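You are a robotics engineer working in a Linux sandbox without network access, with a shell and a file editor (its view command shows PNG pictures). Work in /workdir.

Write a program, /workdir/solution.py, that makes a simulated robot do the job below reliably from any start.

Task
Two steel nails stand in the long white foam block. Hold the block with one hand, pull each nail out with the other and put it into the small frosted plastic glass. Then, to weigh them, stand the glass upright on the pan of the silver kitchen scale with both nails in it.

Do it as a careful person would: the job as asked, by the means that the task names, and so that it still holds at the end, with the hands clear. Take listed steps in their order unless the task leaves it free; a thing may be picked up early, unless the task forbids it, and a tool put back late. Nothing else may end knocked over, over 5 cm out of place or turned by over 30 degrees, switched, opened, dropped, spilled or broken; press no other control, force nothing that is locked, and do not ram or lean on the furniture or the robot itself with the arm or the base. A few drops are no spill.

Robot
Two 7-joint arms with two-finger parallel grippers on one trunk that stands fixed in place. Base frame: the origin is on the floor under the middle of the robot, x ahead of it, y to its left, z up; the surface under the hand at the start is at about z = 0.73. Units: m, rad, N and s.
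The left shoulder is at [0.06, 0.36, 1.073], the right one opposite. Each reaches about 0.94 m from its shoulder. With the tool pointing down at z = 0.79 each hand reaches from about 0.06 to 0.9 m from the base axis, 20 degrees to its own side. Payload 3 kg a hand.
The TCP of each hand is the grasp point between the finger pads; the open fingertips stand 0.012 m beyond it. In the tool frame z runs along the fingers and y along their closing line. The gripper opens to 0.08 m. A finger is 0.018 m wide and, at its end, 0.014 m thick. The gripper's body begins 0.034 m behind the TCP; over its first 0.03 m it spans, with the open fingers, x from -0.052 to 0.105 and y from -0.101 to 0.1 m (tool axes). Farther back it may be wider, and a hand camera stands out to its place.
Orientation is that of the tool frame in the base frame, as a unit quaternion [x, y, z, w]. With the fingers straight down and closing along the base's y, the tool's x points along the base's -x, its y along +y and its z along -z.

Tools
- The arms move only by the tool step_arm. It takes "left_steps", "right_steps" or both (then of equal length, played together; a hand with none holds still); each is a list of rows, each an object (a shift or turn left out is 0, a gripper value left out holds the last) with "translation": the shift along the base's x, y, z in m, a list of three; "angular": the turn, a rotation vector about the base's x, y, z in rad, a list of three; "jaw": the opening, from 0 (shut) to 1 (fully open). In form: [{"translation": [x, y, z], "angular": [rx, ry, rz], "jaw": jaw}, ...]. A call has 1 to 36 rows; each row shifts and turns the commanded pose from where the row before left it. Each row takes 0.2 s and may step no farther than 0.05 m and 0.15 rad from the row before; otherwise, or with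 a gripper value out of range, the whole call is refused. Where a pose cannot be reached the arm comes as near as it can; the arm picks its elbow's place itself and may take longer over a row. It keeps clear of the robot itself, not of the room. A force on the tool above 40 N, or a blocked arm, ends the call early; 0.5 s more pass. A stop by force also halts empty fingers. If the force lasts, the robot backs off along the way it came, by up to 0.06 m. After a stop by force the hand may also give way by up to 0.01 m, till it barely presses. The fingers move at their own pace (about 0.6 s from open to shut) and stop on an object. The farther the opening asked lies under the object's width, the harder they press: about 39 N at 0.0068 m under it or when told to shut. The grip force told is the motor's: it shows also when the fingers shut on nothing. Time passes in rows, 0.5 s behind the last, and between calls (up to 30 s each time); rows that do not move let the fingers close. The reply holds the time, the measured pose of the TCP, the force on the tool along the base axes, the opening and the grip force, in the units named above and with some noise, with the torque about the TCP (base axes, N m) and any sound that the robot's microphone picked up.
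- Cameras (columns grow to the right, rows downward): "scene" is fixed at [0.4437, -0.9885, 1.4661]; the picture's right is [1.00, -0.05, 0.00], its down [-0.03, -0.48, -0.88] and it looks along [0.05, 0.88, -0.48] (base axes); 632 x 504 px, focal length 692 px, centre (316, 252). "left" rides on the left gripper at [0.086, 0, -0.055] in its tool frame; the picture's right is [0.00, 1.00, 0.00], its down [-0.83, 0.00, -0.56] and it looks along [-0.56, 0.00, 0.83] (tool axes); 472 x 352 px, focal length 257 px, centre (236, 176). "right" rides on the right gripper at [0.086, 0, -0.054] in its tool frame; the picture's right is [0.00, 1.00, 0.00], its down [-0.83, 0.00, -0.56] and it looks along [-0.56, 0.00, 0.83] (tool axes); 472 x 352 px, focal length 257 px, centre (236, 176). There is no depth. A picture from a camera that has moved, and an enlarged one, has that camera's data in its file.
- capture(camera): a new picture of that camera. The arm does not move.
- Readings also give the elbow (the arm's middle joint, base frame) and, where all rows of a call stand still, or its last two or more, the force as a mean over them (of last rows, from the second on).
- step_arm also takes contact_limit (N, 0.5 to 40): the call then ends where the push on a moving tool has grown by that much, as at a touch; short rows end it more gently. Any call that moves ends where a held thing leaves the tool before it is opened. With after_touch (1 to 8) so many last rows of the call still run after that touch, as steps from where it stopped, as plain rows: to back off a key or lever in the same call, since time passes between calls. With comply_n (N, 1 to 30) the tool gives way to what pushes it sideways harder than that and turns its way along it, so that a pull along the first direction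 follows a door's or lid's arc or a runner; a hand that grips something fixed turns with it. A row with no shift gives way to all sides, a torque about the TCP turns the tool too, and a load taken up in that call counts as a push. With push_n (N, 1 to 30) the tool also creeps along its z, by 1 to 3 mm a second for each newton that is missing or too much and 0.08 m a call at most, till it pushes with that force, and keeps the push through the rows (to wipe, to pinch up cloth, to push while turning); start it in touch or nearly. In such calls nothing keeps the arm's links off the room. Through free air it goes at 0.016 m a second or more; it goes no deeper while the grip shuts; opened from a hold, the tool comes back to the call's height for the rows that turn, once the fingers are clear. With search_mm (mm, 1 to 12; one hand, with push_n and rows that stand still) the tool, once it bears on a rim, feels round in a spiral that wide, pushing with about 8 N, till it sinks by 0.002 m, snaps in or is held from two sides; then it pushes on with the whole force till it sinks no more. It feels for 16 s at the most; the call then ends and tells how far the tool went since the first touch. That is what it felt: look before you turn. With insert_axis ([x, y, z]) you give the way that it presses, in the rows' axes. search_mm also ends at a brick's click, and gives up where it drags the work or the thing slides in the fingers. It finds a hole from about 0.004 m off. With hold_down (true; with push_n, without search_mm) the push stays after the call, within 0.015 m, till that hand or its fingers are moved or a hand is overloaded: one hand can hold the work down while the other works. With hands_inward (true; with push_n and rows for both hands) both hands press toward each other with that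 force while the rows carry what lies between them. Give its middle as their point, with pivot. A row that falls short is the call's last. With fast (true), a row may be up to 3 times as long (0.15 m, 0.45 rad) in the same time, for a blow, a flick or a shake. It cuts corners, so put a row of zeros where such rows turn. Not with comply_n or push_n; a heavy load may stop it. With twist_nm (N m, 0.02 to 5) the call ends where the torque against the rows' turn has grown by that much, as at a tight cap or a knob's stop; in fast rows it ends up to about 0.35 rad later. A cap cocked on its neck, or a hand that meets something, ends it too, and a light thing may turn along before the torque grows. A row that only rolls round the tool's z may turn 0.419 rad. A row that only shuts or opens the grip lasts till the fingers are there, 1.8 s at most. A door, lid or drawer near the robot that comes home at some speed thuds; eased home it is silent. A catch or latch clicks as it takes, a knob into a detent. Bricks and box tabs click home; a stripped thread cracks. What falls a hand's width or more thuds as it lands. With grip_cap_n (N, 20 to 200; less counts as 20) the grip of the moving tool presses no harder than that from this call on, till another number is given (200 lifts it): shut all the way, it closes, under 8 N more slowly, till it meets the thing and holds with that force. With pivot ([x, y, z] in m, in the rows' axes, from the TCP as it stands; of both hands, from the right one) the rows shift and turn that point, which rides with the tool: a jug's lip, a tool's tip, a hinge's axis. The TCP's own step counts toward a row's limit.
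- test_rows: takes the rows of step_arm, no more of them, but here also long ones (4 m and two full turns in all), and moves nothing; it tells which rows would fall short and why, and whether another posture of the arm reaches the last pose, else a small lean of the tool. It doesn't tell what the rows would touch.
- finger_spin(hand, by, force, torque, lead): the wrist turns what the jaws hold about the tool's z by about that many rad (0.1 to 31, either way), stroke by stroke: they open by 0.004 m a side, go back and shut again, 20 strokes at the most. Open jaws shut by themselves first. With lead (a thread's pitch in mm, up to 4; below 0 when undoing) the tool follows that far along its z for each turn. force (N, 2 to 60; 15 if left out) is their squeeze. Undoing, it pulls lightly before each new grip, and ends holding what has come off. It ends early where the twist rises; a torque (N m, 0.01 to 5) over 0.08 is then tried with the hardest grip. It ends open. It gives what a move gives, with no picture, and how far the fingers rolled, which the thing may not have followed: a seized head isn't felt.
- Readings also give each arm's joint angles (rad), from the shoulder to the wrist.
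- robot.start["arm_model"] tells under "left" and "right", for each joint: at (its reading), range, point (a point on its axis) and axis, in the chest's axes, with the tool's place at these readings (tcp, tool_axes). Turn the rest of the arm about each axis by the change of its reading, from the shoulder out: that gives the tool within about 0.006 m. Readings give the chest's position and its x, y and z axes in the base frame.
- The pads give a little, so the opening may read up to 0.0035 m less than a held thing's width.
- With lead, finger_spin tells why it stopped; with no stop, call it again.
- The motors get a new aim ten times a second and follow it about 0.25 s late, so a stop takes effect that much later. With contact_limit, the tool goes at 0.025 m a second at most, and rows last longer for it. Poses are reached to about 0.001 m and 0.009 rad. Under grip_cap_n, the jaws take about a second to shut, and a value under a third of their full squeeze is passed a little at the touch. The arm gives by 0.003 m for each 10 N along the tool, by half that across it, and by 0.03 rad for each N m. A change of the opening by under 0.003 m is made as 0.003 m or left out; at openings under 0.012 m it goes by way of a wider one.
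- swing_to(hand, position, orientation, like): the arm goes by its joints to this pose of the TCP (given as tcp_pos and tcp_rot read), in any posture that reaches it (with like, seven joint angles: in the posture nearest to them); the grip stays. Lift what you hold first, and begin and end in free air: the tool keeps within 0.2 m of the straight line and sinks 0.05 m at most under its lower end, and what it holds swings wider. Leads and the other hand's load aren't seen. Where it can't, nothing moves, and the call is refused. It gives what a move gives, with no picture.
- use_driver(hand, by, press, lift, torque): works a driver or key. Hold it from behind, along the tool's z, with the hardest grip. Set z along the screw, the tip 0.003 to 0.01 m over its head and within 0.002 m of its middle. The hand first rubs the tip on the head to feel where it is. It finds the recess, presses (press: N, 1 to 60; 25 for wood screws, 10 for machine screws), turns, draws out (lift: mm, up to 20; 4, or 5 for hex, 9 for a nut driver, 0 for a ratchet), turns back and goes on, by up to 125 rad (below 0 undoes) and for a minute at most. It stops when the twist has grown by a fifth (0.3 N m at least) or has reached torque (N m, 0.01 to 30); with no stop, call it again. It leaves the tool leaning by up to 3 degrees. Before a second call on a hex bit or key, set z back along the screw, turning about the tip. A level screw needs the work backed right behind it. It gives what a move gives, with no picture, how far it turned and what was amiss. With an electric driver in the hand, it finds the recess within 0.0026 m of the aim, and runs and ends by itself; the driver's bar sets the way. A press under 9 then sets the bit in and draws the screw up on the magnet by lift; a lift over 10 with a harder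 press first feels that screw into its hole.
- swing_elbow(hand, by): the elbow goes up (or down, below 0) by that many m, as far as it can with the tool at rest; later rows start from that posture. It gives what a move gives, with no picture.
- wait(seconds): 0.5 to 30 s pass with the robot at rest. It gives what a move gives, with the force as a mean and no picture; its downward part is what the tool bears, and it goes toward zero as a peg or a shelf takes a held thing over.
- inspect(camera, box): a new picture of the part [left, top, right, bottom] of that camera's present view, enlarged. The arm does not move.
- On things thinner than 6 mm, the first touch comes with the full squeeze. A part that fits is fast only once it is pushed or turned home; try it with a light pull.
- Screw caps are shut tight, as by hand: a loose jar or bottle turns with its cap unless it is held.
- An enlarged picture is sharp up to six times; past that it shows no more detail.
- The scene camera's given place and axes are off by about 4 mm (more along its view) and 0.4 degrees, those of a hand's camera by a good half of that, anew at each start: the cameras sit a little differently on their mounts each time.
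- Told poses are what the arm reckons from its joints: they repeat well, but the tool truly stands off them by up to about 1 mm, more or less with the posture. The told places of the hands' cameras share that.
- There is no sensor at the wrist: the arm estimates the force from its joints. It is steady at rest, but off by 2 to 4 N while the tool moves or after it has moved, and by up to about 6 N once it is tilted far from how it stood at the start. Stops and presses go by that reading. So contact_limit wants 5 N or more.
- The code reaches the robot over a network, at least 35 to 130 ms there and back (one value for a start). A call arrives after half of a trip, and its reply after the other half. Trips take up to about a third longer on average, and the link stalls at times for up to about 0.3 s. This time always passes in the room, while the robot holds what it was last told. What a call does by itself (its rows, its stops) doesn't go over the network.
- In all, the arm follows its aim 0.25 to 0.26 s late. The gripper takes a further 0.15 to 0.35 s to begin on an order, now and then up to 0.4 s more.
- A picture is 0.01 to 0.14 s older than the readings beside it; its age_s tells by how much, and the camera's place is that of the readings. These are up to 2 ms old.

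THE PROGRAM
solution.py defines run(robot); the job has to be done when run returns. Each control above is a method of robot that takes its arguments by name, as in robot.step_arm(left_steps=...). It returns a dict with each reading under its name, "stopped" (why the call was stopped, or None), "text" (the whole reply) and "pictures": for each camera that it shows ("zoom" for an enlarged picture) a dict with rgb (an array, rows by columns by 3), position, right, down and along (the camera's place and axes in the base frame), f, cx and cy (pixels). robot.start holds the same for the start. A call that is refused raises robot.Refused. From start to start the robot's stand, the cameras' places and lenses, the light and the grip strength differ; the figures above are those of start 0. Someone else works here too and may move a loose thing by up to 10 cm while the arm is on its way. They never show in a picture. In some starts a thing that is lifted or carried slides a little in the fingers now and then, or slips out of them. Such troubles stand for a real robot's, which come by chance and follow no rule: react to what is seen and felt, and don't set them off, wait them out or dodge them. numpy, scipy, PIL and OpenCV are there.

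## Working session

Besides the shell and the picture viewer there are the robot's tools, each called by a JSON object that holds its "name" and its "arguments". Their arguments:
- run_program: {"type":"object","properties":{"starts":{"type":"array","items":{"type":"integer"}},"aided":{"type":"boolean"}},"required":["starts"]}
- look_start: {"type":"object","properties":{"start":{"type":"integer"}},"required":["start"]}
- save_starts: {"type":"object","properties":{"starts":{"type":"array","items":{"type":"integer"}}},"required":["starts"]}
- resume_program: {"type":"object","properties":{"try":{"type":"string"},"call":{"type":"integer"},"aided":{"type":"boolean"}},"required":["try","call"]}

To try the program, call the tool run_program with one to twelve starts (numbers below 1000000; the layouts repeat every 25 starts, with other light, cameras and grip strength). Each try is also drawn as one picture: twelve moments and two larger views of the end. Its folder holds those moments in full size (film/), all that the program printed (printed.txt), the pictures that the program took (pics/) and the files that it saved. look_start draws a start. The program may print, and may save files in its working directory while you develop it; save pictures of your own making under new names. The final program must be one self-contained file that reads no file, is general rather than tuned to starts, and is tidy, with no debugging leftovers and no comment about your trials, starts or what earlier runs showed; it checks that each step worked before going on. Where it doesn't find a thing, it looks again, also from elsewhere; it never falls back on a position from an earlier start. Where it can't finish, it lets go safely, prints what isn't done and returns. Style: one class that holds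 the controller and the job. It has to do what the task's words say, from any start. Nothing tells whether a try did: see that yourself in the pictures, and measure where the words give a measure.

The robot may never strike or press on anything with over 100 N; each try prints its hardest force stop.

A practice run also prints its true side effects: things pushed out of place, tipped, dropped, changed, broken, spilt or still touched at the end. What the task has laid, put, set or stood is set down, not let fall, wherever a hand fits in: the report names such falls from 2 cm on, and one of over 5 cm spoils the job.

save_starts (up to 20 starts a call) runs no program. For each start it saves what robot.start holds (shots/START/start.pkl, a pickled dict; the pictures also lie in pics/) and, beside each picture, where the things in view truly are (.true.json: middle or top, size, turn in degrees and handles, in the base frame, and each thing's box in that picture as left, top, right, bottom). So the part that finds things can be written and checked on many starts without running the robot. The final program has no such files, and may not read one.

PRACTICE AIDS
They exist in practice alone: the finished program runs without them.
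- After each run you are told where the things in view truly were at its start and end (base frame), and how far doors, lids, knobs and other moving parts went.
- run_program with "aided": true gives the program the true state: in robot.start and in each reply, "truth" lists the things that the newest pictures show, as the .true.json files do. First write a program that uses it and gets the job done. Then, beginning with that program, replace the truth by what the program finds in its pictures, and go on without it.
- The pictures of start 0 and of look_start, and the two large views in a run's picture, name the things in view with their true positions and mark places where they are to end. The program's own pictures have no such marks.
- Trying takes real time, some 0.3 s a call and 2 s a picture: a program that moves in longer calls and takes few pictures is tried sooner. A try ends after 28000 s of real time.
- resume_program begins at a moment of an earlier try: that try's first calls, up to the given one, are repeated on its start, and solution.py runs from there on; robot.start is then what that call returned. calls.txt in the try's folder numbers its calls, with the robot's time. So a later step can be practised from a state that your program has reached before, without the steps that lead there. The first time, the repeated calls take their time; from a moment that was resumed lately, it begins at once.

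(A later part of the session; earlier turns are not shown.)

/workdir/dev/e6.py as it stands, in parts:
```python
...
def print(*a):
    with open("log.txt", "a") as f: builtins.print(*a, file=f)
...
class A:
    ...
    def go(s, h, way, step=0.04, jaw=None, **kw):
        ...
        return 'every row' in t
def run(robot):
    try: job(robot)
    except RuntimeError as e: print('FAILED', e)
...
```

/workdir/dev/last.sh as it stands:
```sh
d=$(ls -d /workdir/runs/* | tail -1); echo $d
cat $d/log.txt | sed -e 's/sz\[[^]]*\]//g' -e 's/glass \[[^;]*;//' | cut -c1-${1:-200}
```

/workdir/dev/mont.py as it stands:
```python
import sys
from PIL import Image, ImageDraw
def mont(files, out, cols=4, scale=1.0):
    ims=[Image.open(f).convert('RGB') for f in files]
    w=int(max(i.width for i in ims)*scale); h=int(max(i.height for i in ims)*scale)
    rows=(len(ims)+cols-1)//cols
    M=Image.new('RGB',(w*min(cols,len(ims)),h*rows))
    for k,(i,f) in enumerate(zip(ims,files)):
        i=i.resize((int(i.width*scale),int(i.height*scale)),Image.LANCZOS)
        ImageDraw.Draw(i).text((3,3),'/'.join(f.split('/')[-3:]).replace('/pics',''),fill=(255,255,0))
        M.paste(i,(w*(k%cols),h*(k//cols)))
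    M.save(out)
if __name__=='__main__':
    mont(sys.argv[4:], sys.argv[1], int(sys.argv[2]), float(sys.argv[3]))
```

View /workdir/view/m.png

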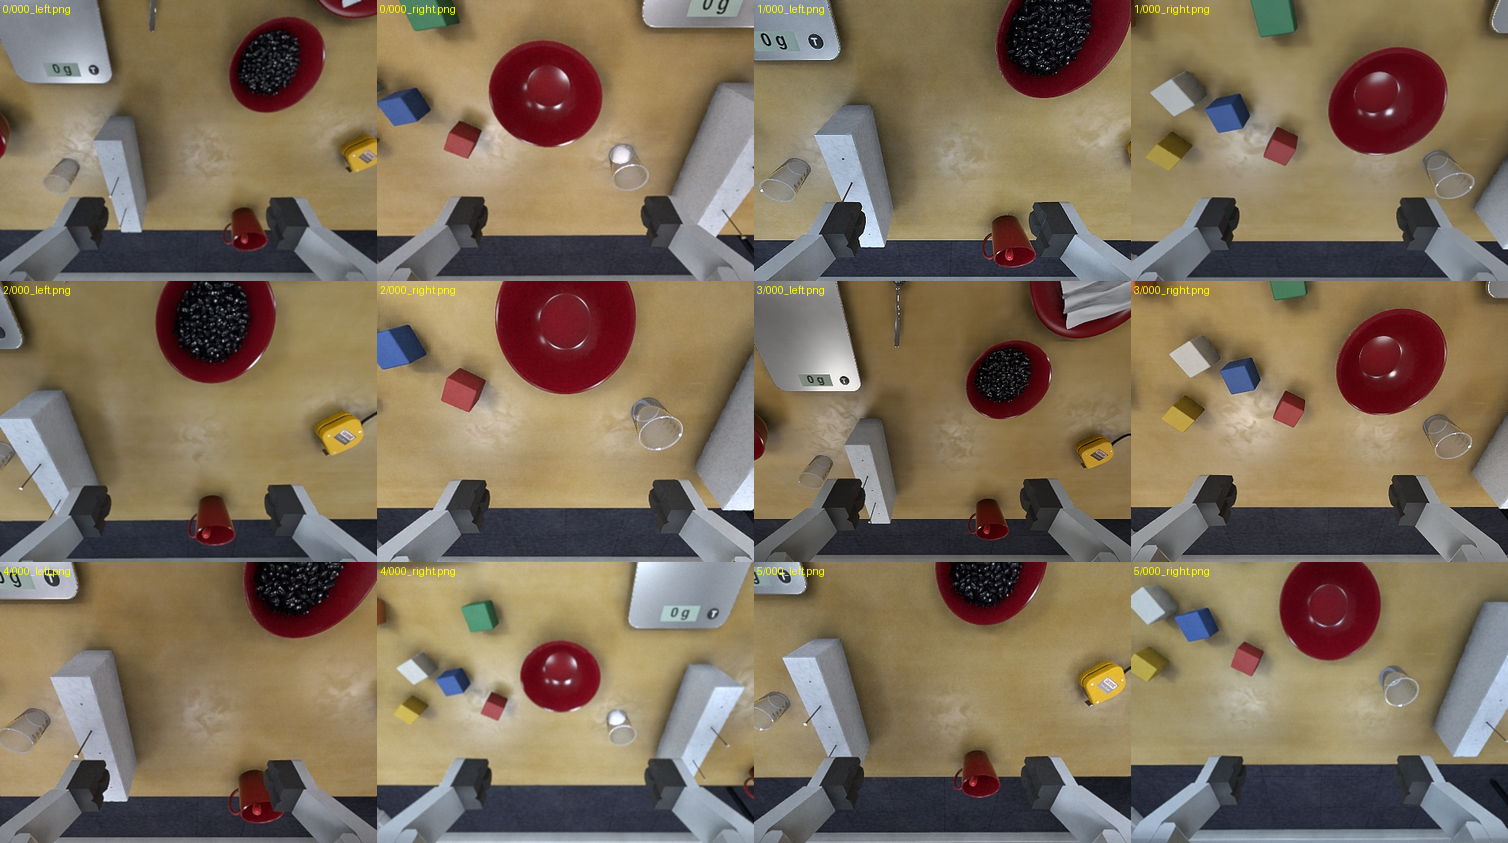

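```bash
cd /workdir && cut -c1-260 runs/009_start8/log.txt | head -30; python3 - <<'E'
import pickle,numpy as np,json
from scipy.spatial.transform import Rotation as Rot
for s in range(0,25,2):
    d=pickle.load(open(f'shots/{s}/start.pkl','rb'))
    out=[]
    for h in('left','right'):
        R=Rot.from_quat(d[h+'_tcp_rot']).as_matrix();p=np.array(d[h+'_tcp_pos']);c=d['pictures'][h]
        out.append(f"{(R.T@(np.array(c['position'])-p)*1000).round(1)} {(R.T@np.array(c['along'])).round(3)} {c['f']}")
    print(s,out,d['chest position'],np.round(d['chest axes'][0],4))
d=pickle.load(open(f'shots/0/start.pkl','rb'));print(d['arm_model']['left'])
E
```

```text
6.0 right go [200.   0.]  at [ 0.6203 -0.2513  0.9991] w 0.08 g 0.1   | block [0.75, 0.15, 0.776] y-180 t0; glass [0.75, 0.0, 0.763] y90 t0; nail [0.701, 0.153, 0.835] y-180 t0; nail [0.795, 0.152, 0.835] y-180 t0
7.7 left go [ 0. 35.]  at [0.5896 0.1494 0.9358] w 0.08 g 0.1   | block [0.75, 0.15, 0.776] y-180 t0; glass [0.75, 0.0, 0.763] y90 t0; nail [0.701, 0.153, 0.835] y-180 t0; nail [0.795, 0.152, 0.835] y-180 t0
8.9 left go [ 0. 35.]  at [0.6153 0.1505 0.8506] w 0.08 g 0.1   | block [0.75, 0.15, 0.776] y-180 t0; glass [0.75, 0.0, 0.763] y90 t0; nail [0.701, 0.153, 0.835] y-180 t0; nail [0.795, 0.152, 0.835] y-180 t0
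10.3 left go [ 0. 35.]  at [0.64   0.15   0.8064] w 0.08 g 0.1   | block [0.75, 0.15, 0.776] y-180 t0; glass [0.75, 0.0, 0.763] y90 t0; nail [0.701, 0.153, 0.835] y-180 t0; nail [0.795, 0.152, 0.835] y-180 t0
11.7 left jaw 0.046 at [0.6401 0.1501 0.8067] w 0.0444 g 1.7 stopped in row 2 (left hand): the held thing left the tool; the commanded pose is now the measured one  | block [0.75, 0.151, 0.776] y-180 t0; glass [0.75, 0.0, 0.763] y90 t0; nail [0.702, 0.153, 0.8
    no (np.float64(218.67070720383748), -10) : row 11, 13 (row 11: the arm would meet the other arm; short by 0.008 m and 0.0 rad; no clear posture reaches the last pose from 
    no (np.float64(233.67070720383748), -10) : row 11 (row 11: the arm would meet the other arm; short by 0.011 m and 0.017 rad; no clear posture reaches the last pose from he
    no (np.float64(203.67070720383748), -10) : row 13 (row 13: the arm would meet the other arm; short by 0.035 m and 0.0 rad; no clear posture reaches the last pose from here
    no (np.float64(218.67070720383748), -15) : row 11 (row 11: the arm would meet the other arm; short by 0.021 m and 0.017 rad; no clear posture reaches the last pose from he
    no (np.float64(233.67070720383748), -15) : row 11 (row 11: the arm would meet the other arm; short by 0.012 m and 0.017 rad; no clear posture reaches the last pose from he
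    no (np.float64(203.67070720383748), -15) : row 12, 13 (row 12: the arm would meet the other arm; short by 0.034 m and 0.0 rad; no clear posture reaches the last pose from 
    no (np.float64(218.67070720383748), -20) : row 11 (row 11: the arm would meet the other arm; short by 0.03 m and 0.035 rad; no clear posture reaches the last pose from her
    no (np.float64(233.67070720383748), -20) : row 11 (row 11: the arm would meet the other arm; short by 0.013 m and 0.017 rad; another posture of the arm reaches the last po
    no (np.float64(203.67070720383748), -20) : row 11, 12, 13 (row 11: the arm would meet the other arm; short by 0.015 m and 0.017 rad; no clear posture reaches the last pose
    no (np.float64(218.67070720383748), -25) : row 11, 13 (row 11: the arm would meet the other arm; short by 0.036 m and 0.052 rad; no clear posture reaches the last pose fro
    no (np.float64(233.67070720383748), -25) : row 11, 12, 13 (row 11: the arm would meet the other arm; short by 0.013 m and 0.017 rad; no clear posture reaches the last pose
    no (np.float64(203.67070720383748), -25) : row 11, 12, 13 (row 11: the arm would meet the other arm; short by 0.033 m and 0.035 rad; no clear posture reaches the last pose
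    no (np.float64(218.67070720383748), -30) : row 11, 13 (row 11: the arm would meet the other arm; short by 0.037 m and 0.052 rad; no clear posture reaches the last pose fro
    no (np.float64(233.67070720383748), -30) : row 11, 12, 13 (row 11: the arm would meet the other arm; short by 0.013 m and 0.017 rad; no clear posture reaches the last pose
    no (np.float64(203.67070720383748), -30) : row 10, 11, 12, 13 (row 10: the arm would meet the other arm; short by 0.007 m and 0.017 rad; no clear posture reaches the last 
    no (np.float64(218.67070720383748), -35) : row 11, 12, 13 (row 11: the arm would meet the other arm; short by 0.038 m and 0.07 rad; no clear posture reaches the last pose 
    no (np.float64(233.67070720383748), -35) : row 11, 12, 13 (row 11: the arm would meet the other arm; short by 0.014 m and 0.035 rad; no clear posture reaches the last pose
    no (np.float64(203.67070720383748), -35) : row 10, 11, 13 (row 10: the arm would meet the other arm; short by 0.014 m and 0.017 rad; no clear posture reaches the last pose
    no (np.float64(218.67070720383748), -40) : row 11, 12, 13 (row 11: the arm would meet the other arm; short by 0.038 m and 0.07 rad; no clear posture reaches the last pose 
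    no (np.float64(233.67070720383748), -40) : row 11, 12, 13 (row 11: the arm would meet the other arm; short by 0.029 m and 0.07 rad; no clear posture reaches the last pose 
    no (np.float64(203.67070720383748), -40) : row 10, 11, 12, 13 (row 10: the arm would meet the other arm; short by 0.018 m and 0.035 rad; no clear posture reaches the last 
    no (np.float64(218.67070720383748), -45) : row 10, 11, 12, 13 (row 10: the arm would meet the other arm; short by 0.006 m and 0.017 rad; no clear posture reaches the last 
    no (np.float64(233.67070720383748), -45) : row 11, 12, 13 (row 11: the arm would meet the other arm; short by 0.037 m and 0.087 rad; no clear posture reaches the last pose
    no (np.float64(203.67070720383748), -45) : row 10, 11, 12, 13 (row 10: the arm would meet the other arm; short by 0.02 m and 0.035 rad; no clear posture reaches the last p
    no (np.float64(218.67070720383748), -50) : row 10, 11, 12, 13 (row 10: the arm would meet the other arm; short by 0.017 m and 0.035 rad; no clear posture reaches the last 
0 ['[ 85.6  -0.4 -55.1] [-0.562  0.001  0.827] 257.3', '[ 85.8   1.1 -54.8] [-0.563  0.001  0.827] 257.3'] [0.0001, -0.0, 1.073] [1.e+00 4.e-04 0.e+00]
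2 ['[ 85.2  -0.  -54.8] [-0.563  0.001  0.827] 257.3', '[ 86.1   0.6 -54.8] [-0.563  0.     0.827] 257.3'] [-0.0, 0.0001, 1.0732] [1.e+00 4.e-04 0.e+00]
4 ['[ 85.7  -0.6 -54.8] [-0.562 -0.001  0.827] 257.3', '[ 84.9   0.8 -54.7] [-0.562 -0.     0.827] 257.3'] [-0.0, 0.0, 1.073] [1. 0. 0.]
6 ['[ 85.9   0.8 -55.2] [-0.562 -0.001  0.827] 257.3', '[ 85.8  -1.9 -54.6] [-0.562  0.     0.827] 257.3'] [0.0002, 0.0001, 1.073] [1.e+00 4.e-04 0.e+00]
8 ['[ 85.    0.1 -55.1] [-0.562 -0.001  0.827] 257.3', '[ 87.1   0.8 -54.4] [-0.562 -0.001  0.827] 257.3'] [-0.0001, -0.0, 1.073] [1.e+00 4.e-04 0.e+00]
10 ['[ 85.8  -0.2 -54.9] [-0.561  0.001  0.828] 257.3', '[ 84.4   0.2 -54.7] [-0.561  0.001  0.828] 257.3'] [-0.0003, -0.0002, 1.073] [1.e+00 4.e-04 0.e+00]
12 ['[ 85.2   0.5 -55. ] [-0.563 -0.001  0.827] 257.3', '[ 87.4   0.2 -54.7] [-0.563 -0.001  0.827] 257.3'] [0.0, 0.0, 1.0733] [1.e+00 4.e-04 0.e+00]
14 ['[ 85.3   0.2 -55.1] [-0.564  0.001  0.826] 257.3', '[ 87.1  -0.4 -54.9] [-0.562  0.002  0.827] 257.3'] [-0.0001, -0.0, 1.073] [1. 0. 0.]
16 ['[ 85.5  -0.5 -55. ] [-0.562 -0.001  0.827] 257.3', '[ 85.1   1.6 -54.6] [-0.561 -0.001  0.828] 257.3'] [0.0, 0.0, 1.0729] [1.e+00 4.e-04 0.e+00]
18 ['[ 86.3   0.5 -54.9] [-0.562  0.001  0.827] 257.3', '[ 85.3  -1.4 -54.7] [-0.562  0.     0.827] 257.3'] [0.0, 0.0001, 1.073] [1.e+00 4.e-04 0.e+00]
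20 ['[ 86.    0.6 -54.8] [-0.562 -0.     0.827] 257.3', '[ 85.4  -1.5 -54.4] [-0.562 -0.     0.827] 257.3'] [-0.0001, 0.0001, 1.073] [1. 0. 0.]
22 ['[ 85.4  -0.2 -54.9] [-0.562  0.     0.827] 257.3', '[ 86.6   1.  -54.4] [-0.562  0.     0.827] 257.3'] [-0.0001, 0.0001, 1.0731] [1.e+00 4.e-04 0.e+00]
24 ['[ 86.1   0.  -54.8] [-0.562  0.     0.827] 257.3', '[ 84.4  -0.3 -54.7] [-0.562  0.     0.828] 257.3'] [-0.0, 0.0, 1.073] [1. 0. 0.]
{'at': [0.11257, -0.2597, 0.14835, 2.38813, 0.04381, 1.01194, 0.233], 'range': [[-2.86234, 2.86234], [-1.72788, 1.72788], [-2.86234, 2.86234], [0.10472, 3.03687], [-2.86234, 2.86234], [-0.57596, 3.12414], [-3.64774, 2.07694]], 'point': [[0.06, 0.36, 0.0], [0.06, 0.36, 0.0], [-0.0206, 0.3691, 0.3054], [0.0564, 0.3481, 0.3264], [0.4147, 0.2596, 0.1922], [0.4147, 0.2596, 0.1922], [0.5003, 0.2394, 0.0852]], 'axis': [[0.0, 0.0, -1.0], [0.1123, 0.9937, 0.0], [0.2551, -0.0288, -0.9665], [0.253, 0.9667, 0.0379], [-0.8246, 0.1949, 0.5311], [0.2306, 0.9731, 0.0008], [0.0008, -0.001, 1.0]], 'slides': [False, False, False, False, False, False, False], 'tcp': [0.5002, 0.2395, -0.0148], 'tool_axes': [[-1.0, -0.0003, 0.0008], [-0.0003, 1.0, 0.001], [-0.0008, 0.001, -1.0]]}
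```

```bash
cd /workdir && python3 - <<'E'
src=open('dev/e6.py').read()
head=src[:src.index('def run(robot)')]
open('dev/h6.py','w').write(head)
open('dev/e7.py','w').write(head+'''
import re
def short(c, h, way):
    rows = c.rows(h, way, 0.05)[0]
    t = c.robot.test_rows(**{h+'_steps': rows[:36]})['text']
    if 'every row' in t: return ' ok '
    n = len(rows)
    idx = [int(v) for v in re.search(r'row ([0-9, ]+)', t[t.find(':'):]).group(1).replace(',', ' ').split()]
    why = 'A' if 'other arm' in t else ('J' if 'joint' in t else 'R')
    return f"{why}{n-idx[0]}{'e' if idx[-1]==n else '-'}{'P' if 'another posture of the arm reaches' in t else ' '}"
def run(robot):
    c = A(robot); H, P = 'left', 'right'
    b = np.array(c.known['polystyrene foam block']['centre'])
    c.go(P, [([0.70, -0.12, 0.97], (200, 0))])
    c.go(H, [([0.57, b[1], 0.93], (0, 35))], jaw=0.08)
    n = b + [-0.049, 0.003, 0]
    for off, z, hl in ((-0.11, 0.806, 35), (-0.124, 0.80, 35), (-0.124, 0.80, 40)):
        c.go(H, [([b[0]+off, b[1], z], (0, hl))], step=0.02)
        print('holder', off, z, hl)
        for yaw in (160, 180, 195, 205, 220, 235):
            out = []
            for lean in (0, 5, 10, 15, 20, 30):
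                att = (yaw, -lean)
                out.append(short(c, P, [([n[0]+0.01, n[1]-0.10, 0.90], att), ([n[0], n[1], 0.90], att), ([n[0], n[1], 0.859], att)]))
            print(yaw, out)
    c.go(P, [([0.70, -0.12, 0.97], (90, 0))])
    for yaw in (45, 60, 75, 90, 105, 120):
        out = []
        for lean in (0, 5, 10, 15, 20, 30):
            att = (yaw, lean)
            out.append(short(c, P, [([n[0]+0.01, n[1]-0.10, 0.90], att), ([n[0], n[1], 0.90], att), ([n[0], n[1], 0.859], att)]))
        print(yaw, out)
    robot.capture(camera='scene')
''')
E
cp dev/e7.py solution.py
```

```text
(no output)
```

{"name": "run_program", "arguments": {"starts": [8], "aided": true}}

```text
start 8: the program ran to its end; ended at 28 s after 151 calls; force stops 0; side effects: none; picture: runs/010_start8/film.png
truly, at the start (base frame, m): polystyrene foam block middle [0.75, 0.15, 0.776], turned -180.0 degrees; frosted plastic glass middle [0.75, 0.0, 0.763], turned 90.0 degrees; kitchen scale pan top [0.412, 0.07, 0.748], turned 90.0 degrees; plastic bowl middle [0.62, -0.13, 0.761], turned 90.0 degrees; wooden cube middle [0.52, -0.262, 0.75], turned 98.0 degrees; steel nail middle [0.701, 0.153, 0.835], turned -180.0 degrees; wooden cube middle [0.705, -0.275, 0.75], turned 60.0 degrees; wooden cube middle [0.645, -0.345, 0.75], turned 102.0 degrees; wooden cube middle [0.615, -0.405, 0.75], turned 117.0 degrees; steel nail middle [0.795, 0.152, 0.835], turned -180.0 degrees; plastic bowl middle [0.506, 0.424, 0.761], turned 90.0 degrees; kitchen scale tare button middle [0.516, 0.125, 0.749], slid to -0.0 (shut 0.0, open 0.002); funnel middle [0.35, -0.15, 0.792], turned 110.0 degrees; wooden cube middle [0.51, -0.452, 0.75], turned 68.0 degrees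; wooden cube middle [0.715, -0.46, 0.75], turned 131.0 degrees; teaspoon middle [0.39, 0.24, 0.737], turned 170.0 degrees
truly, at the end (base frame, m): polystyrene foam block middle [0.75, 0.15, 0.776], turned -180.0 degrees; frosted plastic glass middle [0.75, 0.0, 0.763], turned 90.0 degrees; kitchen scale pan top [0.412, 0.07, 0.748], turned 90.0 degrees; steel nail middle [0.701, 0.153, 0.835], turned -180.0 degrees; kitchen scale tare button middle [0.516, 0.125, 0.749], slid to -0.0 (shut 0.0, open 0.002); steel nail middle [0.795, 0.152, 0.835], turned -180.0 degrees; kitchen scale middle [0.43, 0.07, 0.739], turned 90.0 degrees; plastic bowl middle [0.62, -0.13, 0.761], turned 90.0 degrees; wooden cube middle [0.705, -0.275, 0.75], turned 60.0 degrees; teaspoon middle [0.39, 0.24, 0.737], turned 170.0 degrees; plastic bowl middle [0.506, 0.424, 0.761], turned 90.0 degrees; wooden cube middle [0.52, -0.262, 0.75], turned 98.0 degrees; wooden cube middle [0.645, -0.345, 0.75], turned 102.0 degrees; wooden cube middle [0.615, -0.405, 0.75], turned 117.0 degrees; funnel middle [0.35, -0.15, 0.792], turned 110.0 degrees; plastic spoon middle [0.932, 0.446, 0.785], turned 31.0 degrees
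truly, parts that move: kitchen scale tare button slides from 0 (shut) to 2 (open) mm: -0 at the start, -0 to -0 on the way, -0 at the end
```

```bash
cd /workdir && sh dev/last.sh 110
```

```text
/workdir/runs/010_start8
6.0 right go [200.   0.]  at [ 0.701  -0.1207  0.9694] w 0.08 g 0.1   | block [0.75, 0.15, 0.776] y-180 t0;  n
7.8 left go [ 0. 35.]  at [0.5703 0.1491 0.9303] w 0.08 g 0.1   | block [0.75, 0.15, 0.776] y-180 t0;  nail [0
10.0 left go [ 0. 35.]  at [0.6398 0.1502 0.8052] w 0.08 g 0.1   | block [0.75, 0.15, 0.776] y-180 t0;  nail [
holder -0.11 0.806 35
160 ['R1e ', 'R1e ', 'A1e ', 'A1e ', 'A2e ', 'A3- ']
180 ['R1e ', 'A0e ', 'A1e ', 'A1e ', 'A1e ', 'A2- ']
195 ['R1- ', 'A0e ', 'A0e ', 'A1e ', 'A1- ', 'A2- ']
205 ['R1- ', 'A0e ', 'A0e ', 'A1e ', 'A1- ', 'A1e ']
220 ['R1- ', 'A0e ', 'A0e ', 'A1- ', 'A1- ', 'A1e ']
235 ['R1- ', 'A0e ', 'A0e ', ' ok ', ' ok ', 'A1e ']
14.0 left go [ 0. 35.]  at [0.6259 0.15   0.8005] w 0.08 g 0.1   | block [0.75, 0.15, 0.776] y-180 t0;  nail [
holder -0.124 0.8 35
160 ['R1- ', 'R1e ', 'A1e ', 'A1e ', 'A2e ', 'A2e ']
180 ['R1- ', 'A0e ', 'A0e ', 'A1e ', 'A1e ', 'A1e ']
195 ['R1- ', 'A0e ', 'A0e ', 'A0e ', 'A1e ', 'A1- ']
205 ['R1- ', 'A0e ', 'A0e ', 'A0e ', 'A0e ', 'A1-P']
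220 ['R1- ', ' ok ', ' ok ', ' ok ', ' ok ', ' ok ']
235 ['R1- ', ' ok ', ' ok ', ' ok ', ' ok ', ' ok ']
18.1 left go [ 0. 40.]  at [0.6262 0.1504 0.8007] w 0.08 g 0.1   | block [0.75, 0.15, 0.776] y-180 t0;  nail [
holder -0.124 0.8 40
160 ['R1- ', 'R1e ', 'A0e ', 'A0e ', 'A1e ', 'A2e ']
180 ['R1- ', 'A0e ', 'A0e ', 'A0e ', 'A0e ', 'A1e ']
195 ['R1- ', ' ok ', ' ok ', ' ok ', 'A0e ', ' ok ']
205 ['R1- ', ' ok ', ' ok ', ' ok ', ' ok ', ' ok ']
220 ['R1- ', ' ok ', ' ok ', ' ok ', ' ok ', ' ok ']
235 ['R1- ', ' ok ', ' ok ', ' ok ', ' ok ', ' ok ']
25.0 right go [90.  0.]  at [ 0.6986 -0.1197  0.9693] w 0.08 g 0.0   | block [0.75, 0.15, 0.776] y-180 t0;  na
45 ['R1- ', ' ok ', ' ok ', ' ok ', ' ok ', ' ok ']
60 ['R1- ', ' ok ', ' ok ', ' ok ', ' ok ', ' ok ']
75 ['R1- ', ' ok ', ' ok ', ' ok ', ' ok ', ' ok ']
90 ['R1- ', 'R1- ', ' ok ', ' ok ', ' ok ', ' ok ']
105 ['R1- ', 'R1- ', ' ok ', ' ok ', ' ok ', ' ok ']
120 ['R1- ', 'R1- ', 'R1- ', 'R1- ', 'R1- ', 'R1- ']
```

```bash
cd /workdir && cat > dev/c1.py <<'E'
import builtins, pickle
import numpy as np
from scipy.spatial.transform import Rotation as Rot
def print(*a):
    with open("log.txt", "a") as f: builtins.print(*a, file=f)
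DOWN = np.diag([-1.0, 1.0, -1.0])
SH = {'left': np.array([0.06, 0.36]), 'right': np.array([0.06, -0.36])}
SIDE = {'left': 1, 'right': -1}
CAM = np.array([0.086, 0, -0.055]); ALONG = np.array([-0.562, 0, 0.827])
def frame(yaw, lean):
    return Rot.from_euler('ZY', [yaw, -lean], degrees=True).as_matrix() @ DOWN
def viewpoint(target, att, dist):
    R = frame(*att)
    return np.array(target) - R @ (ALONG*dist + CAM), att
class A:
    def __init__(s, robot):
        s.robot = robot; s.last = robot.start; s.att = {'left': (0, 0), 'right': (0, 0)}; s.known = {}; s.rec = []; s.carry = False; s.note()
    def note(s):
        for t in s.last.get('truth', []):
            n = t['name']
            if 'centre' in t and n in ('polystyrene foam block', 'frosted plastic glass', 'kitchen scale'):
                o = s.known.get(n)
                if o and np.linalg.norm(np.subtract(o['centre'], t['centre'])) > 0.008 and not s.carry:
                    print('   MOVED', n, o['centre'], '->', t['centre'], t.get('yaw'), t.get('tilt'))
            s.known[n] = t
    def pose(s, h):
        return np.array(s.last[h+'_tcp_pos']), Rot.from_quat(s.last[h+'_tcp_rot']).as_matrix()
    def rows(s, h, way, step=0.04, jaw=None):
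        p, R = s.pose(h); a = np.array(s.att[h], float); out = []
        for q, b in way:
            q = np.array(q, float); b = a if b is None else np.array(b, float)
            n = max(1, int(np.ceil(max(np.linalg.norm(q-p)/step, np.linalg.norm(b-a)/7.5))))
            for k in range(1, n+1):
                Q = frame(*(a+(b-a)*k/n))
                row = {'translation': ((q-p)/n).tolist(), 'angular': Rot.from_matrix(Q@R.T).as_rotvec().tolist()}
                if jaw is not None: row['jaw'] = jaw/0.08
                out.append(row); R = Q
            p, a = q, b
        return out, p, a
    def log(s, h, what):
        r = s.last; p, R = s.pose(h)
        heard = [l for l in r['text'].split('\n') if 'heard' in l]
        print(f"{r['clock']} {h} {what} at {p.round(4)} w {r['left_gripper_width']}/{r['right_gripper_width']} g {r['left_grip_force']}/{r['right_grip_force']} F {r[h+'_contact_force']} {r['stopped'] or ''} {heard or ''}")
    def go(s, h, way, step=0.04, jaw=None, **kw):
        rows, p, a = s.rows(h, way, step, jaw)
        for i in range(0, len(rows), 36):
            s.last = s.robot.step_arm(**{h+'_steps': rows[i:i+36]}, **kw)
            if s.last['stopped']: break
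        s.note()
        e = np.linalg.norm(s.pose(h)[0]-p)
        s.log(h, f'go {a.round(0)} ' + (f'SHORT {e:.3f}' if e > 0.004 else ''))
        R = s.pose(h)[1]; yaw = np.degrees(np.arctan2(-R[0, 1], R[1, 1])); yaw += 360*round((a[0]-yaw)/360)
        lean = np.degrees(np.arctan2(-R[2, 0], -R[2, 2]))
        s.att[h] = (yaw, lean)
        if e > 0.004 and 'contact_limit' not in kw:
            if s.last['stopped'] and 'left the tool' in s.last['stopped']: return s.go(h, way[-1:], step, jaw, **kw)
            raise RuntimeError('short')
    def jaw(s, h, w, n=3):
        s.last = s.robot.step_arm(**{h+'_steps': [{'jaw': w/0.08}]*n}); s.note(); s.log(h, f'jaw {w}')
    def can(s, h, way):
        t = s.robot.test_rows(**{h+'_steps': s.rows(h, way)[0][:36]})['text']
        if 'every row' not in t: print('    no', way[-1][1], t[t.find(':'):][:90])
        return 'every row' in t
    def snap(s, h, tag, box=None):
        r = s.robot.capture(camera=h) if box is None else s.robot.inspect(camera=h, box=box)
        s.last = r; s.note()
        pic = r['pictures'][h if box is None else 'zoom']
        s.rec.append(dict(tag=tag, hand=h, pic=pic, read={k: v for k, v in r.items() if k not in ('pictures', 'text')}))
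def run(robot):
    c = A(robot)
    try: job(c)
    except RuntimeError as e: print('FAILED', e)
    pickle.dump(c.rec, open('rec.pkl', 'wb'))
def job(c):
    H, P = 'left', 'right'
    blk = lambda: c.known['polystyrene foam block']
    gl = lambda: np.array(c.known['frosted plastic glass']['centre'])
    flip = -180*SIDE[P]
    c.go(P, [viewpoint([0.72, -0.12, 0.76], (10, -5), 0.40)])
    c.go(H, [viewpoint([0.74, 0.16, 0.78], (-10, -5), 0.40)])
    c.snap(H, 'survey'); c.snap(P, 'survey')
    offs = [np.array([-0.049, 0.003]), np.array([0.045, 0.002])]
    for _ in range(3):
        b = np.array(blk()['centre']); yaw = (blk()['yaw'] + 90) % 180 - 90
        u = np.array([np.cos(np.radians(yaw)), np.sin(np.radians(yaw)), 0]); v = np.cross([0, 0, 1], u)
        g = b + u*(-0.124); g[2] = 0.801
        c.go(P, [viewpoint([b[0], b[1], 0.81], (yaw+80, 10), 0.30)])
        c.snap(P, 'watch0')
        c.go(H, [(g - 0.07*u + [0, 0, 0.13], (yaw, 38))], jaw=0.08)
        c.go(H, [(g - 0.035*u + [0, 0, 0.04], None)])
        c.snap(P, 'watch1')
        if np.linalg.norm(np.array(blk()['centre']) - b) < 0.004: break
    c.go(H, [(g, None)], step=0.02)
    for w in (0.056, 0.0515, 0.048, 0.0448): c.jaw(H, w, 2)
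    c.snap(P, 'watch2'); c.snap(H, 'holder')
    for k in (0, 1):
        n = b + u*offs[k][0] + v*offs[k][1]
        d = n[:2] - SH[P]; dist = np.linalg.norm(d); head = np.degrees(np.arctan2(d[1], d[0]))
        if k == 0: c.go(P, [([b[0], b[1]-0.15, 0.95], (head+flip, 0))])
        for lean, dh in [(l, dh) for l in range(0, 51, 5) for dh in (0, 15, -15)]:
            if 0.719 + 0.207*np.sin(np.radians(lean)) + 0.088*np.cos(np.radians(lean)) < dist + 0.015: continue
            att = (head + dh + flip, -lean)
            way = [([n[0], n[1], 0.905], att), ([n[0], n[1], 0.859], att)]
            if c.can(P, way): break
        else: raise RuntimeError('no way')
        c.go(P, way[:1], jaw=0.03); c.snap(P, f'hover{k}')
        c.go(P, way[1:], step=0.02)
        c.jaw(P, 0)
        c.go(P, [([n[0], n[1], 0.865], None)], step=0.002)
        c.go(P, [([n[0], n[1], 0.90], None)], step=0.01)
        c.snap(P, f'pulled{k}')
        for _ in range(3):
            p = gl(); d = p[:2] - SH[P]
            a2 = (np.degrees(np.arctan2(d[1], d[0])) + flip, -lean + 7)
            c.go(P, [([p[0], p[1], 0.90], a2)])
            c.snap(P, f'over{k}')
            c.go(P, [([p[0], p[1], 0.87], a2)])
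            if np.linalg.norm(gl() - p) < 0.004: break
        c.go(P, [([p[0], p[1], 0.802], a2)], step=0.015)
        c.jaw(P, 0.0125)
        c.go(P, [([p[0], p[1], 0.90], a2)], step=0.02)
        c.go(P, [([p[0], p[1], 0.90], (a2[0], -20))], step=0.02, jaw=0.08)
        c.snap(P, f'in{k}')
    c.jaw(H, 0.08)
    c.go(H, [(g - 0.05*u + [0, 0, 0.06], None), ([0.5, 0.33, 1.0], (0, 0))])
    c.go(P, [([0.68, p[1]-0.05, 0.97], (0, 0))], jaw=0.08)
    s = c.known['kitchen scale pan']['top']
    c.go(H, [viewpoint(s, (-80, 5), 0.36)]); c.snap(H, 'scale0')
    for _ in range(3):
        p = gl()
        c.go(P, [([p[0], p[1], 0.90], (0, 0))]); c.snap(P, 'glass0')
        c.go(P, [([p[0], p[1], 0.83], None)]); c.snap(P, 'glass1')
        if np.linalg.norm(gl() - p) < 0.004: break
    c.go(P, [([p[0], p[1], 0.783], None)], step=0.015)
    c.jaw(P, 0.060); c.jaw(P, 0.053)
    c.carry = True
    c.go(P, [([p[0], p[1], 0.813], None)], step=0.01); c.snap(P, 'lifted')
    s = c.known['kitchen scale pan']['top']
    c.go(P, [([(s[0]+p[0])/2, (s[1]+p[1])/2, 0.813], None)], step=0.02)
    for _ in range(2):
        s = c.known['kitchen scale pan']['top']
        c.go(P, [([s[0], s[1], 0.813], None)], step=0.02)
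    c.snap(P, 'scale1'); c.snap(H, 'scale1')
    c.go(P, [([s[0], s[1], 0.798], None)], step=0.003, contact_limit=5)
    c.jaw(P, 0.08)
    c.go(P, [([s[0], s[1], 0.92], None)], step=0.02)
    c.snap(P, 'end'); c.snap(H, 'end')
E
cp dev/c1.py solution.py
```

```text
(no output)
```

{"name": "run_program", "arguments": {"starts": [108,203], "aided": true}}

```text
start 108: the program crashed; ended at 3 s after 4 calls; force stops 0; side effects: none; picture: runs/011_start108/film.png
truly, at the start (base frame, m): polystyrene foam block middle [0.75, 0.15, 0.776], turned -180.0 degrees; frosted plastic glass middle [0.75, 0.0, 0.763], turned 90.0 degrees; kitchen scale pan top [0.412, 0.07, 0.748], turned 90.0 degrees; plastic bowl middle [0.62, -0.13, 0.761], turned 90.0 degrees; plastic bowl middle [0.506, 0.424, 0.761], turned 90.0 degrees; wooden cube middle [0.705, -0.275, 0.75], turned 60.0 degrees; steel nail middle [0.701, 0.153, 0.835], turned -180.0 degrees; teaspoon middle [0.39, 0.24, 0.737], turned 170.0 degrees; kitchen scale tare button middle [0.516, 0.125, 0.749], slid to -0.0 (shut 0.0, open 0.002); wooden cube middle [0.52, -0.262, 0.75], turned 98.0 degrees; wooden cube middle [0.645, -0.345, 0.75], turned 102.0 degrees; kitchen scale middle [0.43, 0.07, 0.739], turned 90.0 degrees; wooden cube middle [0.615, -0.405, 0.75], turned 117.0 degrees; steel nail middle [0.795, 0.152, 0.835], turned -180.0 degrees; crumpled tissue middle [0.357, 0.545, 0.747], its own corners [[0.381, 0.6, 0.752], [0.391, 0.606, 0.759], [0.292, 0.575, 0.739], [0.296, 0.576, 0.734]], 28% lying open; deep plastic plate middle [0.338, 0.535, 0.746], turned 90.0 degrees
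truly, at the end (base frame, m): polystyrene foam block middle [0.75, 0.15, 0.776], turned -180.0 degrees; frosted plastic glass middle [0.75, 0.0, 0.763], turned 90.0 degrees; kitchen scale pan top [0.412, 0.07, 0.748], turned 90.0 degrees; steel nail middle [0.701, 0.153, 0.835], turned -180.0 degrees; steel nail middle [0.795, 0.152, 0.835], turned -180.0 degrees; plastic bowl middle [0.62, -0.13, 0.761], turned 90.0 degrees; wooden cube middle [0.52, -0.262, 0.75], turned 98.0 degrees; wooden cube middle [0.705, -0.275, 0.75], turned 60.0 degrees; kitchen scale tare button middle [0.516, 0.125, 0.749], slid to -0.0 (shut 0.0, open 0.002); wooden cube middle [0.645, -0.345, 0.75], turned 102.0 degrees; funnel middle [0.35, -0.15, 0.792], turned 110.0 degrees; kitchen scale middle [0.43, 0.07, 0.739], turned 90.0 degrees; wooden cube middle [0.615, -0.405, 0.75], turned 117.0 degrees; plastic bowl middle [0.506, 0.424, 0.761], turned 90.0 degrees; teaspoon middle [0.39, 0.24, 0.737], turned 170.0 degrees; sorting tray middle [0.37, -0.36, 0.745], turned 93.0 degrees
truly, parts that move: kitchen scale tare button slides from 0 (shut) to 2 (open) mm: -0 at the start, -0 to -0 on the way, -0 at the end
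Traceback (most recent call last):
  File "solution.py", line 71, in run
    try: job(c)
         ~~~^^^
  File "solution.py", line 87, in job
    c.go(P, [viewpoint([b[0], b[1], 0.81], (yaw+80, 10), 0.30)])
    ~~~~^^^^^^^^^^^^^^^^^^^^^^^^^^^^^^^^^^^^^^^^^^^^^^^^^^^^^^^^
  File "solution.py", line 45, in go
    rows, p, a = s.rows(h, way, step, jaw)
                 ~~~~~~^^^^^^^^^^^^^^^^^^^
  File "solution.py", line 29, in rows
    p, R = s.pose(h); a = np.array(s.att[h], float); out = []
           ~~~~~~^^^
  File "solution.py", line 27, in pose
    return np.array(s.last[h+'_tcp_pos']), Rot.from_quat(s.last[h+'_tcp_rot']).as_matrix()
                    ~~~~~~^^^^^^^^^^^^^^
KeyError: 'right_tcp_pos'

start 203: the program crashed; ended at 3 s after 4 calls; force stops 0; side effects: none; picture: runs/011_start203/film.png
truly, at the start (base frame, m): polystyrene foam block middle [0.75, 0.1, 0.776], turned -180.0 degrees; frosted plastic glass middle [0.75, -0.05, 0.763], turned 90.0 degrees; kitchen scale pan top [0.412, 0.02, 0.748], turned 90.0 degrees; plastic bowl middle [0.506, 0.374, 0.761], turned 90.0 degrees; wooden cube middle [0.52, -0.312, 0.75], turned 98.0 degrees; plastic bowl middle [0.62, -0.18, 0.761], turned 90.0 degrees; steel nail middle [0.701, 0.103, 0.835], turned -180.0 degrees; funnel middle [0.35, -0.2, 0.792], turned 110.0 degrees; wooden cube middle [0.705, -0.325, 0.75], turned 60.0 degrees; wooden cube middle [0.645, -0.395, 0.75], turned 102.0 degrees; steel nail middle [0.795, 0.102, 0.835], turned -180.0 degrees; wooden cube middle [0.615, -0.455, 0.75], turned 117.0 degrees; kitchen scale tare button middle [0.516, 0.075, 0.749], slid to -0.0 (shut 0.0, open 0.002); sorting tray middle [0.37, -0.41, 0.745], turned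 93.0 degrees; wooden cube middle [0.51, -0.502, 0.75], turned 68.0 degrees; teaspoon middle [0.39, 0.19, 0.737], turned 170.0 degrees
truly, at the end (base frame, m): polystyrene foam block middle [0.75, 0.1, 0.776], turned -180.0 degrees; frosted plastic glass middle [0.75, -0.05, 0.763], turned 90.0 degrees; kitchen scale pan top [0.412, 0.02, 0.748], turned 90.0 degrees; steel nail middle [0.701, 0.103, 0.835], turned -180.0 degrees; plastic bowl middle [0.62, -0.18, 0.761], turned 90.0 degrees; steel nail middle [0.795, 0.102, 0.835], turned -180.0 degrees; kitchen scale tare button middle [0.516, 0.075, 0.749], slid to -0.0 (shut 0.0, open 0.002); wooden cube middle [0.52, -0.312, 0.75], turned 98.0 degrees; wooden cube middle [0.705, -0.325, 0.75], turned 60.0 degrees; plastic bowl middle [0.506, 0.374, 0.761], turned 90.0 degrees; funnel middle [0.35, -0.2, 0.792], turned 110.0 degrees; kitchen scale middle [0.43, 0.02, 0.739], turned 90.0 degrees; wooden cube middle [0.645, -0.395, 0.75], turned 102.0 degrees; teaspoon middle [0.39, 0.19, 0.737], turned 170.0 degrees; wooden cube middle [0.615, -0.455, 0.75], turned 117.0 degrees
truly, parts that move: kitchen scale tare button slides from 0 (shut) to 2 (open) mm: -0 at the start, -0 to -0 on the way, -0 at the end
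Traceback (most recent call last):
  File "solution.py", line 71, in run
    try: job(c)
         ~~~^^^
  File "solution.py", line 87, in job
    c.go(P, [viewpoint([b[0], b[1], 0.81], (yaw+80, 10), 0.30)])
    ~~~~^^^^^^^^^^^^^^^^^^^^^^^^^^^^^^^^^^^^^^^^^^^^^^^^^^^^^^^^
  File "solution.py", line 45, in go
    rows, p, a = s.rows(h, way, step, jaw)
                 ~~~~~~^^^^^^^^^^^^^^^^^^^
  File "solution.py", line 29, in rows
    p, R = s.pose(h); a = np.array(s.att[h], float); out = []
           ~~~~~~^^^
  File "solution.py", line 27, in pose
    return np.array(s.last[h+'_tcp_pos']), Rot.from_quat(s.last[h+'_tcp_rot']).as_matrix()
                    ~~~~~~^^^^^^^^^^^^^^
KeyError: 'right_tcp_pos'
```

```bash
cd /workdir && ls runs | tail -2; cut -c1-170 runs/011_start108/log.txt; grep -E "MOVED|FAIL|SHORT|heard|stopped" runs/011_start203/log.txt | cut -c1-200
```

```text
011_start108
011_start203
1.0 right go [10. -5.]  at [ 0.6075 -0.1407  1.0471] w 0.08/0.08 g 0.0/0.0 F [-0.6, 1.2, 0.3]  
2.5 left go [-10.  -5.]  at [0.6272 0.1799 1.0676] w 0.08/0.08 g 0.0/0.1 F [0.2, 1.8, 1.3]  
```

```bash
cd /workdir && python3 - <<'E'
s=open('dev/c1.py').read()
s=s.replace("s.last = r; s.note()\n        pic","s.last = {**s.last, **r}; s.note()\n        if len(s.rec) == 0: print(r.keys(), r['text'])\n        pic").replace("for k, v in r.items() if k not","for k, v in s.last.items() if k not")
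open('dev/c1.py','w').write(s)
E
cp dev/c1.py solution.py
```

```text
(no output)
```

{"name": "run_program", "arguments": {"starts": [108], "aided": true}}

```text
start 108: the program ran to its end; ended at 87 s after 71 calls; force stops 0; side effects: none; picture: runs/012_start108/film.png
truly, at the start (base frame, m): polystyrene foam block middle [0.75, 0.15, 0.776], turned -180.0 degrees; frosted plastic glass middle [0.75, 0.0, 0.763], turned 90.0 degrees; kitchen scale pan top [0.412, 0.07, 0.748], turned 90.0 degrees; plastic bowl middle [0.62, -0.13, 0.761], turned 90.0 degrees; plastic bowl middle [0.506, 0.424, 0.761], turned 90.0 degrees; wooden cube middle [0.705, -0.275, 0.75], turned 60.0 degrees; steel nail middle [0.701, 0.153, 0.835], turned -180.0 degrees; teaspoon middle [0.39, 0.24, 0.737], turned 170.0 degrees; kitchen scale tare button middle [0.516, 0.125, 0.749], slid to -0.0 (shut 0.0, open 0.002); wooden cube middle [0.52, -0.262, 0.75], turned 98.0 degrees; wooden cube middle [0.645, -0.345, 0.75], turned 102.0 degrees; kitchen scale middle [0.43, 0.07, 0.739], turned 90.0 degrees; wooden cube middle [0.615, -0.405, 0.75], turned 117.0 degrees; steel nail middle [0.795, 0.152, 0.835], turned -180.0 degrees; crumpled tissue middle [0.357, 0.545, 0.747], its own corners [[0.381, 0.6, 0.752], [0.391, 0.606, 0.759], [0.292, 0.575, 0.739], [0.296, 0.576, 0.734]], 28% lying open; deep plastic plate middle [0.338, 0.535, 0.746], turned 90.0 degrees
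truly, at the end (base frame, m): polystyrene foam block middle [0.75, 0.15, 0.776], turned 180.0 degrees; frosted plastic glass middle [0.411, 0.07, 0.781], turned 90.0 degrees; kitchen scale pan top [0.412, 0.07, 0.748], turned 90.0 degrees; steel nail middle [0.421, 0.074, 0.785], turned 177.0 degrees; steel nail middle [0.417, 0.077, 0.785], turned 170.0 degrees; kitchen scale middle [0.43, 0.07, 0.739], turned 90.0 degrees; kitchen scale tare button middle [0.516, 0.125, 0.749], slid to -0.0 (shut 0.0, open 0.002); teaspoon middle [0.39, 0.24, 0.737], turned 170.0 degrees; funnel middle [0.35, -0.15, 0.792], turned 110.0 degrees; plastic bowl middle [0.62, -0.13, 0.761], turned 90.0 degrees; plastic bowl middle [0.506, 0.424, 0.761], turned 90.0 degrees; wooden cube middle [0.52, -0.262, 0.75], turned 98.0 degrees; deep plastic plate middle [0.338, 0.535, 0.746], turned 90.0 degrees; crumpled tissue middle [0.357, 0.545, 0.747], its own corners [[0.381, 0.6, 0.752], [0.391, 0.606, 0.759], [0.292, 0.575, 0.739], [0.296, 0.576, 0.734]], 28% lying open
truly, parts that move: kitchen scale tare button slides from 0 (shut) to 2 (open) mm: -0 at the start, -0 to -0 on the way, -0 at the end
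```

```bash
cd /workdir && cut -c1-190 runs/012_start108/log.txt; python3 dev/mont.py view/m.png 4 0.85 $(ls runs/012_start108/pics/*.png | grep -v 000_)
```

```text
1.0 right go [10. -5.]  at [ 0.6075 -0.1407  1.0471] w 0.08/0.08 g 0.0/0.0 F [-0.6, 1.2, 0.3]  
2.5 left go [-10.  -5.]  at [0.6272 0.1799 1.0676] w 0.08/0.08 g 0.0/0.1 F [0.2, 1.8, 1.3]  
dict_keys(['stopped', 'text', 'taken', 'truth', 'pictures']) taken
5.2 right go [80. 10.]  at [0.7297 0.0367 0.9855] w 0.08/0.08 g 0.1/0.1 F [-1.1, 1.1, 1.2]  
7.4 left go [ 0. 38.]  at [0.5565 0.1494 0.9319] w 0.08/0.08 g 0.1/0.1 F [2.0, 1.2, 0.3]  
8.8 left go [-0. 38.]  at [0.5914 0.1504 0.8408] w 0.08/0.08 g 0.0/0.1 F [2.7, 1.4, 1.2]  
10.0 left go [ 0. 38.]  at [0.6256 0.1495 0.8004] w 0.08/0.08 g 0.1/0.1 F [1.3, 1.5, 0.8]  
11.4 left jaw 0.056 at [0.6257 0.1497 0.8002] w 0.056/0.08 g 0.0/0.0 F [1.4, 1.6, 0.8]  
12.6 left jaw 0.0515 at [0.6257 0.1498 0.8001] w 0.0519/0.08 g 0.0/0.1 F [1.4, 1.6, 0.8]  
13.6 left jaw 0.048 at [0.6257 0.1498 0.8002] w 0.0487/0.08 g 1.6/0.0 F [1.4, 1.8, 0.9]  
14.9 left jaw 0.0448 at [0.6256 0.1499 0.8005] w 0.0389/0.08 g 7.3/0.1 F [0.9, 0.7, 1.1] stopped in row 2 (left hand): the held thing left the tool; the commanded pose is now the measured on
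19.5 right go [219.   0.]  at [7.502e-01 6.000e-04 9.505e-01] w 0.0452/0.08 g 2.0/0.0 F [-1.1, 1.4, 0.3]  ['heard: snap, snap']
21.1 right go [219. -10.]  at [0.7016 0.1526 0.9055] w 0.0452/0.0296 g 1.4/0.0 F [-1.7, 0.6, 1.1]  
22.4 right go [219. -10.]  at [0.7012 0.153  0.8592] w 0.0452/0.0296 g 1.8/0.1 F [-1.4, 0.8, 0.2]  
23.9 right jaw 0 at [0.7009 0.1529 0.8588] w 0.0452/0.0026 g 2.3/20.2 F [-0.7, 0.9, -0.3]  
25.3 right go [219. -10.]  at [0.7009 0.1532 0.8645] w 0.0452/0.0026 g 1.8/19.6 F [-0.3, 1.5, -2.1]  ['heard: pop']
26.7 right go [219. -10.]  at [0.7007 0.1528 0.9006] w 0.0452/0.0026 g 1.5/19.7 F [-1.7, 0.6, 0.9]  
28.4 right go [208.  -3.]  at [7.501e-01 3.000e-04 8.997e-01] w 0.0452/0.0026 g 1.9/20.0 F [-1.2, 1.2, -0.1]  
29.2 right go [208.  -3.]  at [ 7.502e-01 -3.000e-04  8.704e-01] w 0.0452/0.0026 g 2.0/20.0 F [0.0, 0.0, -0.1]  
30.8 right go [208.  -3.]  at [7.497e-01 5.000e-04 8.017e-01] w 0.0452/0.0026 g 1.9/19.5 F [-2.0, 0.8, -0.6]  
32.4 right jaw 0.0125 at [7.502e-01 3.000e-04 8.018e-01] w 0.0455/0.0125 g 1.8/0.0 F [-1.1, 1.6, -0.8]  
33.9 right go [208.  -3.]  at [ 7.499e-01 -1.000e-04  8.997e-01] w 0.0452/0.0125 g 1.6/0.1 F [-1.8, 1.5, 0.5]  
35.6 right go [208. -20.]  at [ 7.506e-01 -6.000e-04  8.997e-01] w 0.0455/0.0795 g 1.6/0.0 F [-0.8, 0.5, 0.1]  
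37.6 right go [215. -40.]  at [0.7944 0.1518 0.9059] w 0.0452/0.0304 g 1.7/0.0 F [-2.2, -0.1, 0.5]  
39.7 right go [215. -40.]  at [0.7949 0.1522 0.8587] w 0.0452/0.0304 g 1.6/0.1 F [-2.2, 0.9, 0.5]  
41.3 right jaw 0 at [0.7956 0.1519 0.8587] w 0.0452/0.0026 g 1.7/19.8 F [-1.0, 0.4, 0.6]  
42.6 right go [215. -40.]  at [0.7952 0.1523 0.8642] w 0.0455/0.0026 g 2.3/20.2 F [-0.4, 0.5, -1.8]  ['heard: pop']
44.0 right go [215. -40.]  at [0.7944 0.1515 0.9009] w 0.0452/0.0026 g 1.4/20.5 F [-1.0, 0.0, -0.4]  
45.5 right go [208. -33.]  at [0.751  0.0018 0.8998] w 0.0455/0.0026 g 1.9/20.3 F [-1.7, 0.8, -0.3]  
46.5 right go [208. -33.]  at [0.7511 0.0012 0.8703] w 0.0452/0.0026 g 1.7/19.8 F [-1.3, 1.1, -0.3]  
48.0 right go [208. -33.]  at [0.7516 0.001  0.8015] w 0.0452/0.0026 g 1.9/20.1 F [-0.8, 0.2, 0.0]  
49.4 right jaw 0.0125 at [0.7517 0.0009 0.8014] w 0.0455/0.0125 g 1.9/0.1 F [-0.8, 0.1, 0.0]  
51.0 right go [208. -33.]  at [0.7507 0.0009 0.9   ] w 0.0455/0.0125 g 1.6/0.1 F [-0.4, 0.1, -0.5]  
52.5 right go [208. -20.]  at [0.751  0.0011 0.8998] w 0.0452/0.08 g 1.8/0.0 F [-2.3, 0.7, 1.0]  
54.1 left jaw 0.08 at [0.6256 0.1498 0.8007] w 0.08/0.08 g 0.1/0.1 F [2.4, 1.9, 0.0]  
57.0 left go [0. 0.]  at [0.4992 0.3299 0.9996] w 0.08/0.08 g 0.1/0.1 F [0.9, 0.4, -0.4]  
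63.1 right go [0. 0.]  at [ 0.6817 -0.049   0.9702] w 0.08/0.08 g 0.0/0.1 F [-1.4, 0.1, -0.7]  
65.9 left go [-80.   5.]  at [0.3884 0.2045 0.9798] w 0.08/0.08 g 0.0/0.2 F [1.5, 0.0, 1.1]  
67.9 right go [0. 0.]  at [7.515e-01 1.000e-04 9.003e-01] w 0.08/0.08 g 0.1/0.0 F [-0.9, 0.0, 0.4]  
69.1 right go [ 0. -0.]  at [0.7506 0.0022 0.8299] w 0.08/0.08 g 0.1/0.2 F [-1.3, 1.5, 0.6]  
70.5 right go [ 0. -0.]  at [7.511e-01 5.000e-04 7.839e-01] w 0.08/0.08 g 0.0/0.0 F [-1.1, 1.7, 0.9]  
72.9 right jaw 0.06 at [0.7513 0.0014 0.783 ] w 0.08/0.06 g 0.1/0.0 F [-1.2, 0.6, -0.1]  
74.5 right jaw 0.053 at [0.7513 0.0014 0.7829] w 0.08/0.0557 g 0.0/7.6 F [-1.2, 0.7, 0.0]  
75.8 right go [ 0. -0.]  at [7.507e-01 6.000e-04 8.127e-01] w 0.08/0.0557 g 0.2/7.4 F [-0.9, 1.8, -0.2]  
78.3 right go [ 0. -0.]  at [0.5817 0.0355 0.8124] w 0.08/0.0557 g 0.1/8.0 F [-0.6, 1.8, 0.3]  
81.0 right go [ 0. -0.]  at [0.411  0.0699 0.8127] w 0.08/0.0557 g 0.0/7.6 F [-1.7, 1.6, -0.2]  
81.8 right go [-0. -0.]  at [0.4123 0.0696 0.8141] w 0.08/0.0557 g 0.1/7.4 F [-1.8, 1.5, -0.7]  
83.8 right go [-0. -0.]  at [0.4125 0.07   0.8005] w 0.08/0.0557 g 0.1/6.9 F [-1.8, 1.5, -0.1] stopped in row 6 (right hand): the force on the tool changed by as much as was asked; the comma
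85.4 right jaw 0.08 at [0.4116 0.0702 0.8007] w 0.08/0.0795 g 0.1/0.2 F [-1.4, 1.3, 0.5]  
87.2 right go [ 0. -0.] SHORT 0.005 at [0.4119 0.0677 0.9155] w 0.08/0.0795 g 0.1/0.1 F [-0.4, -1.5, -11.2]  
FAILED short
```

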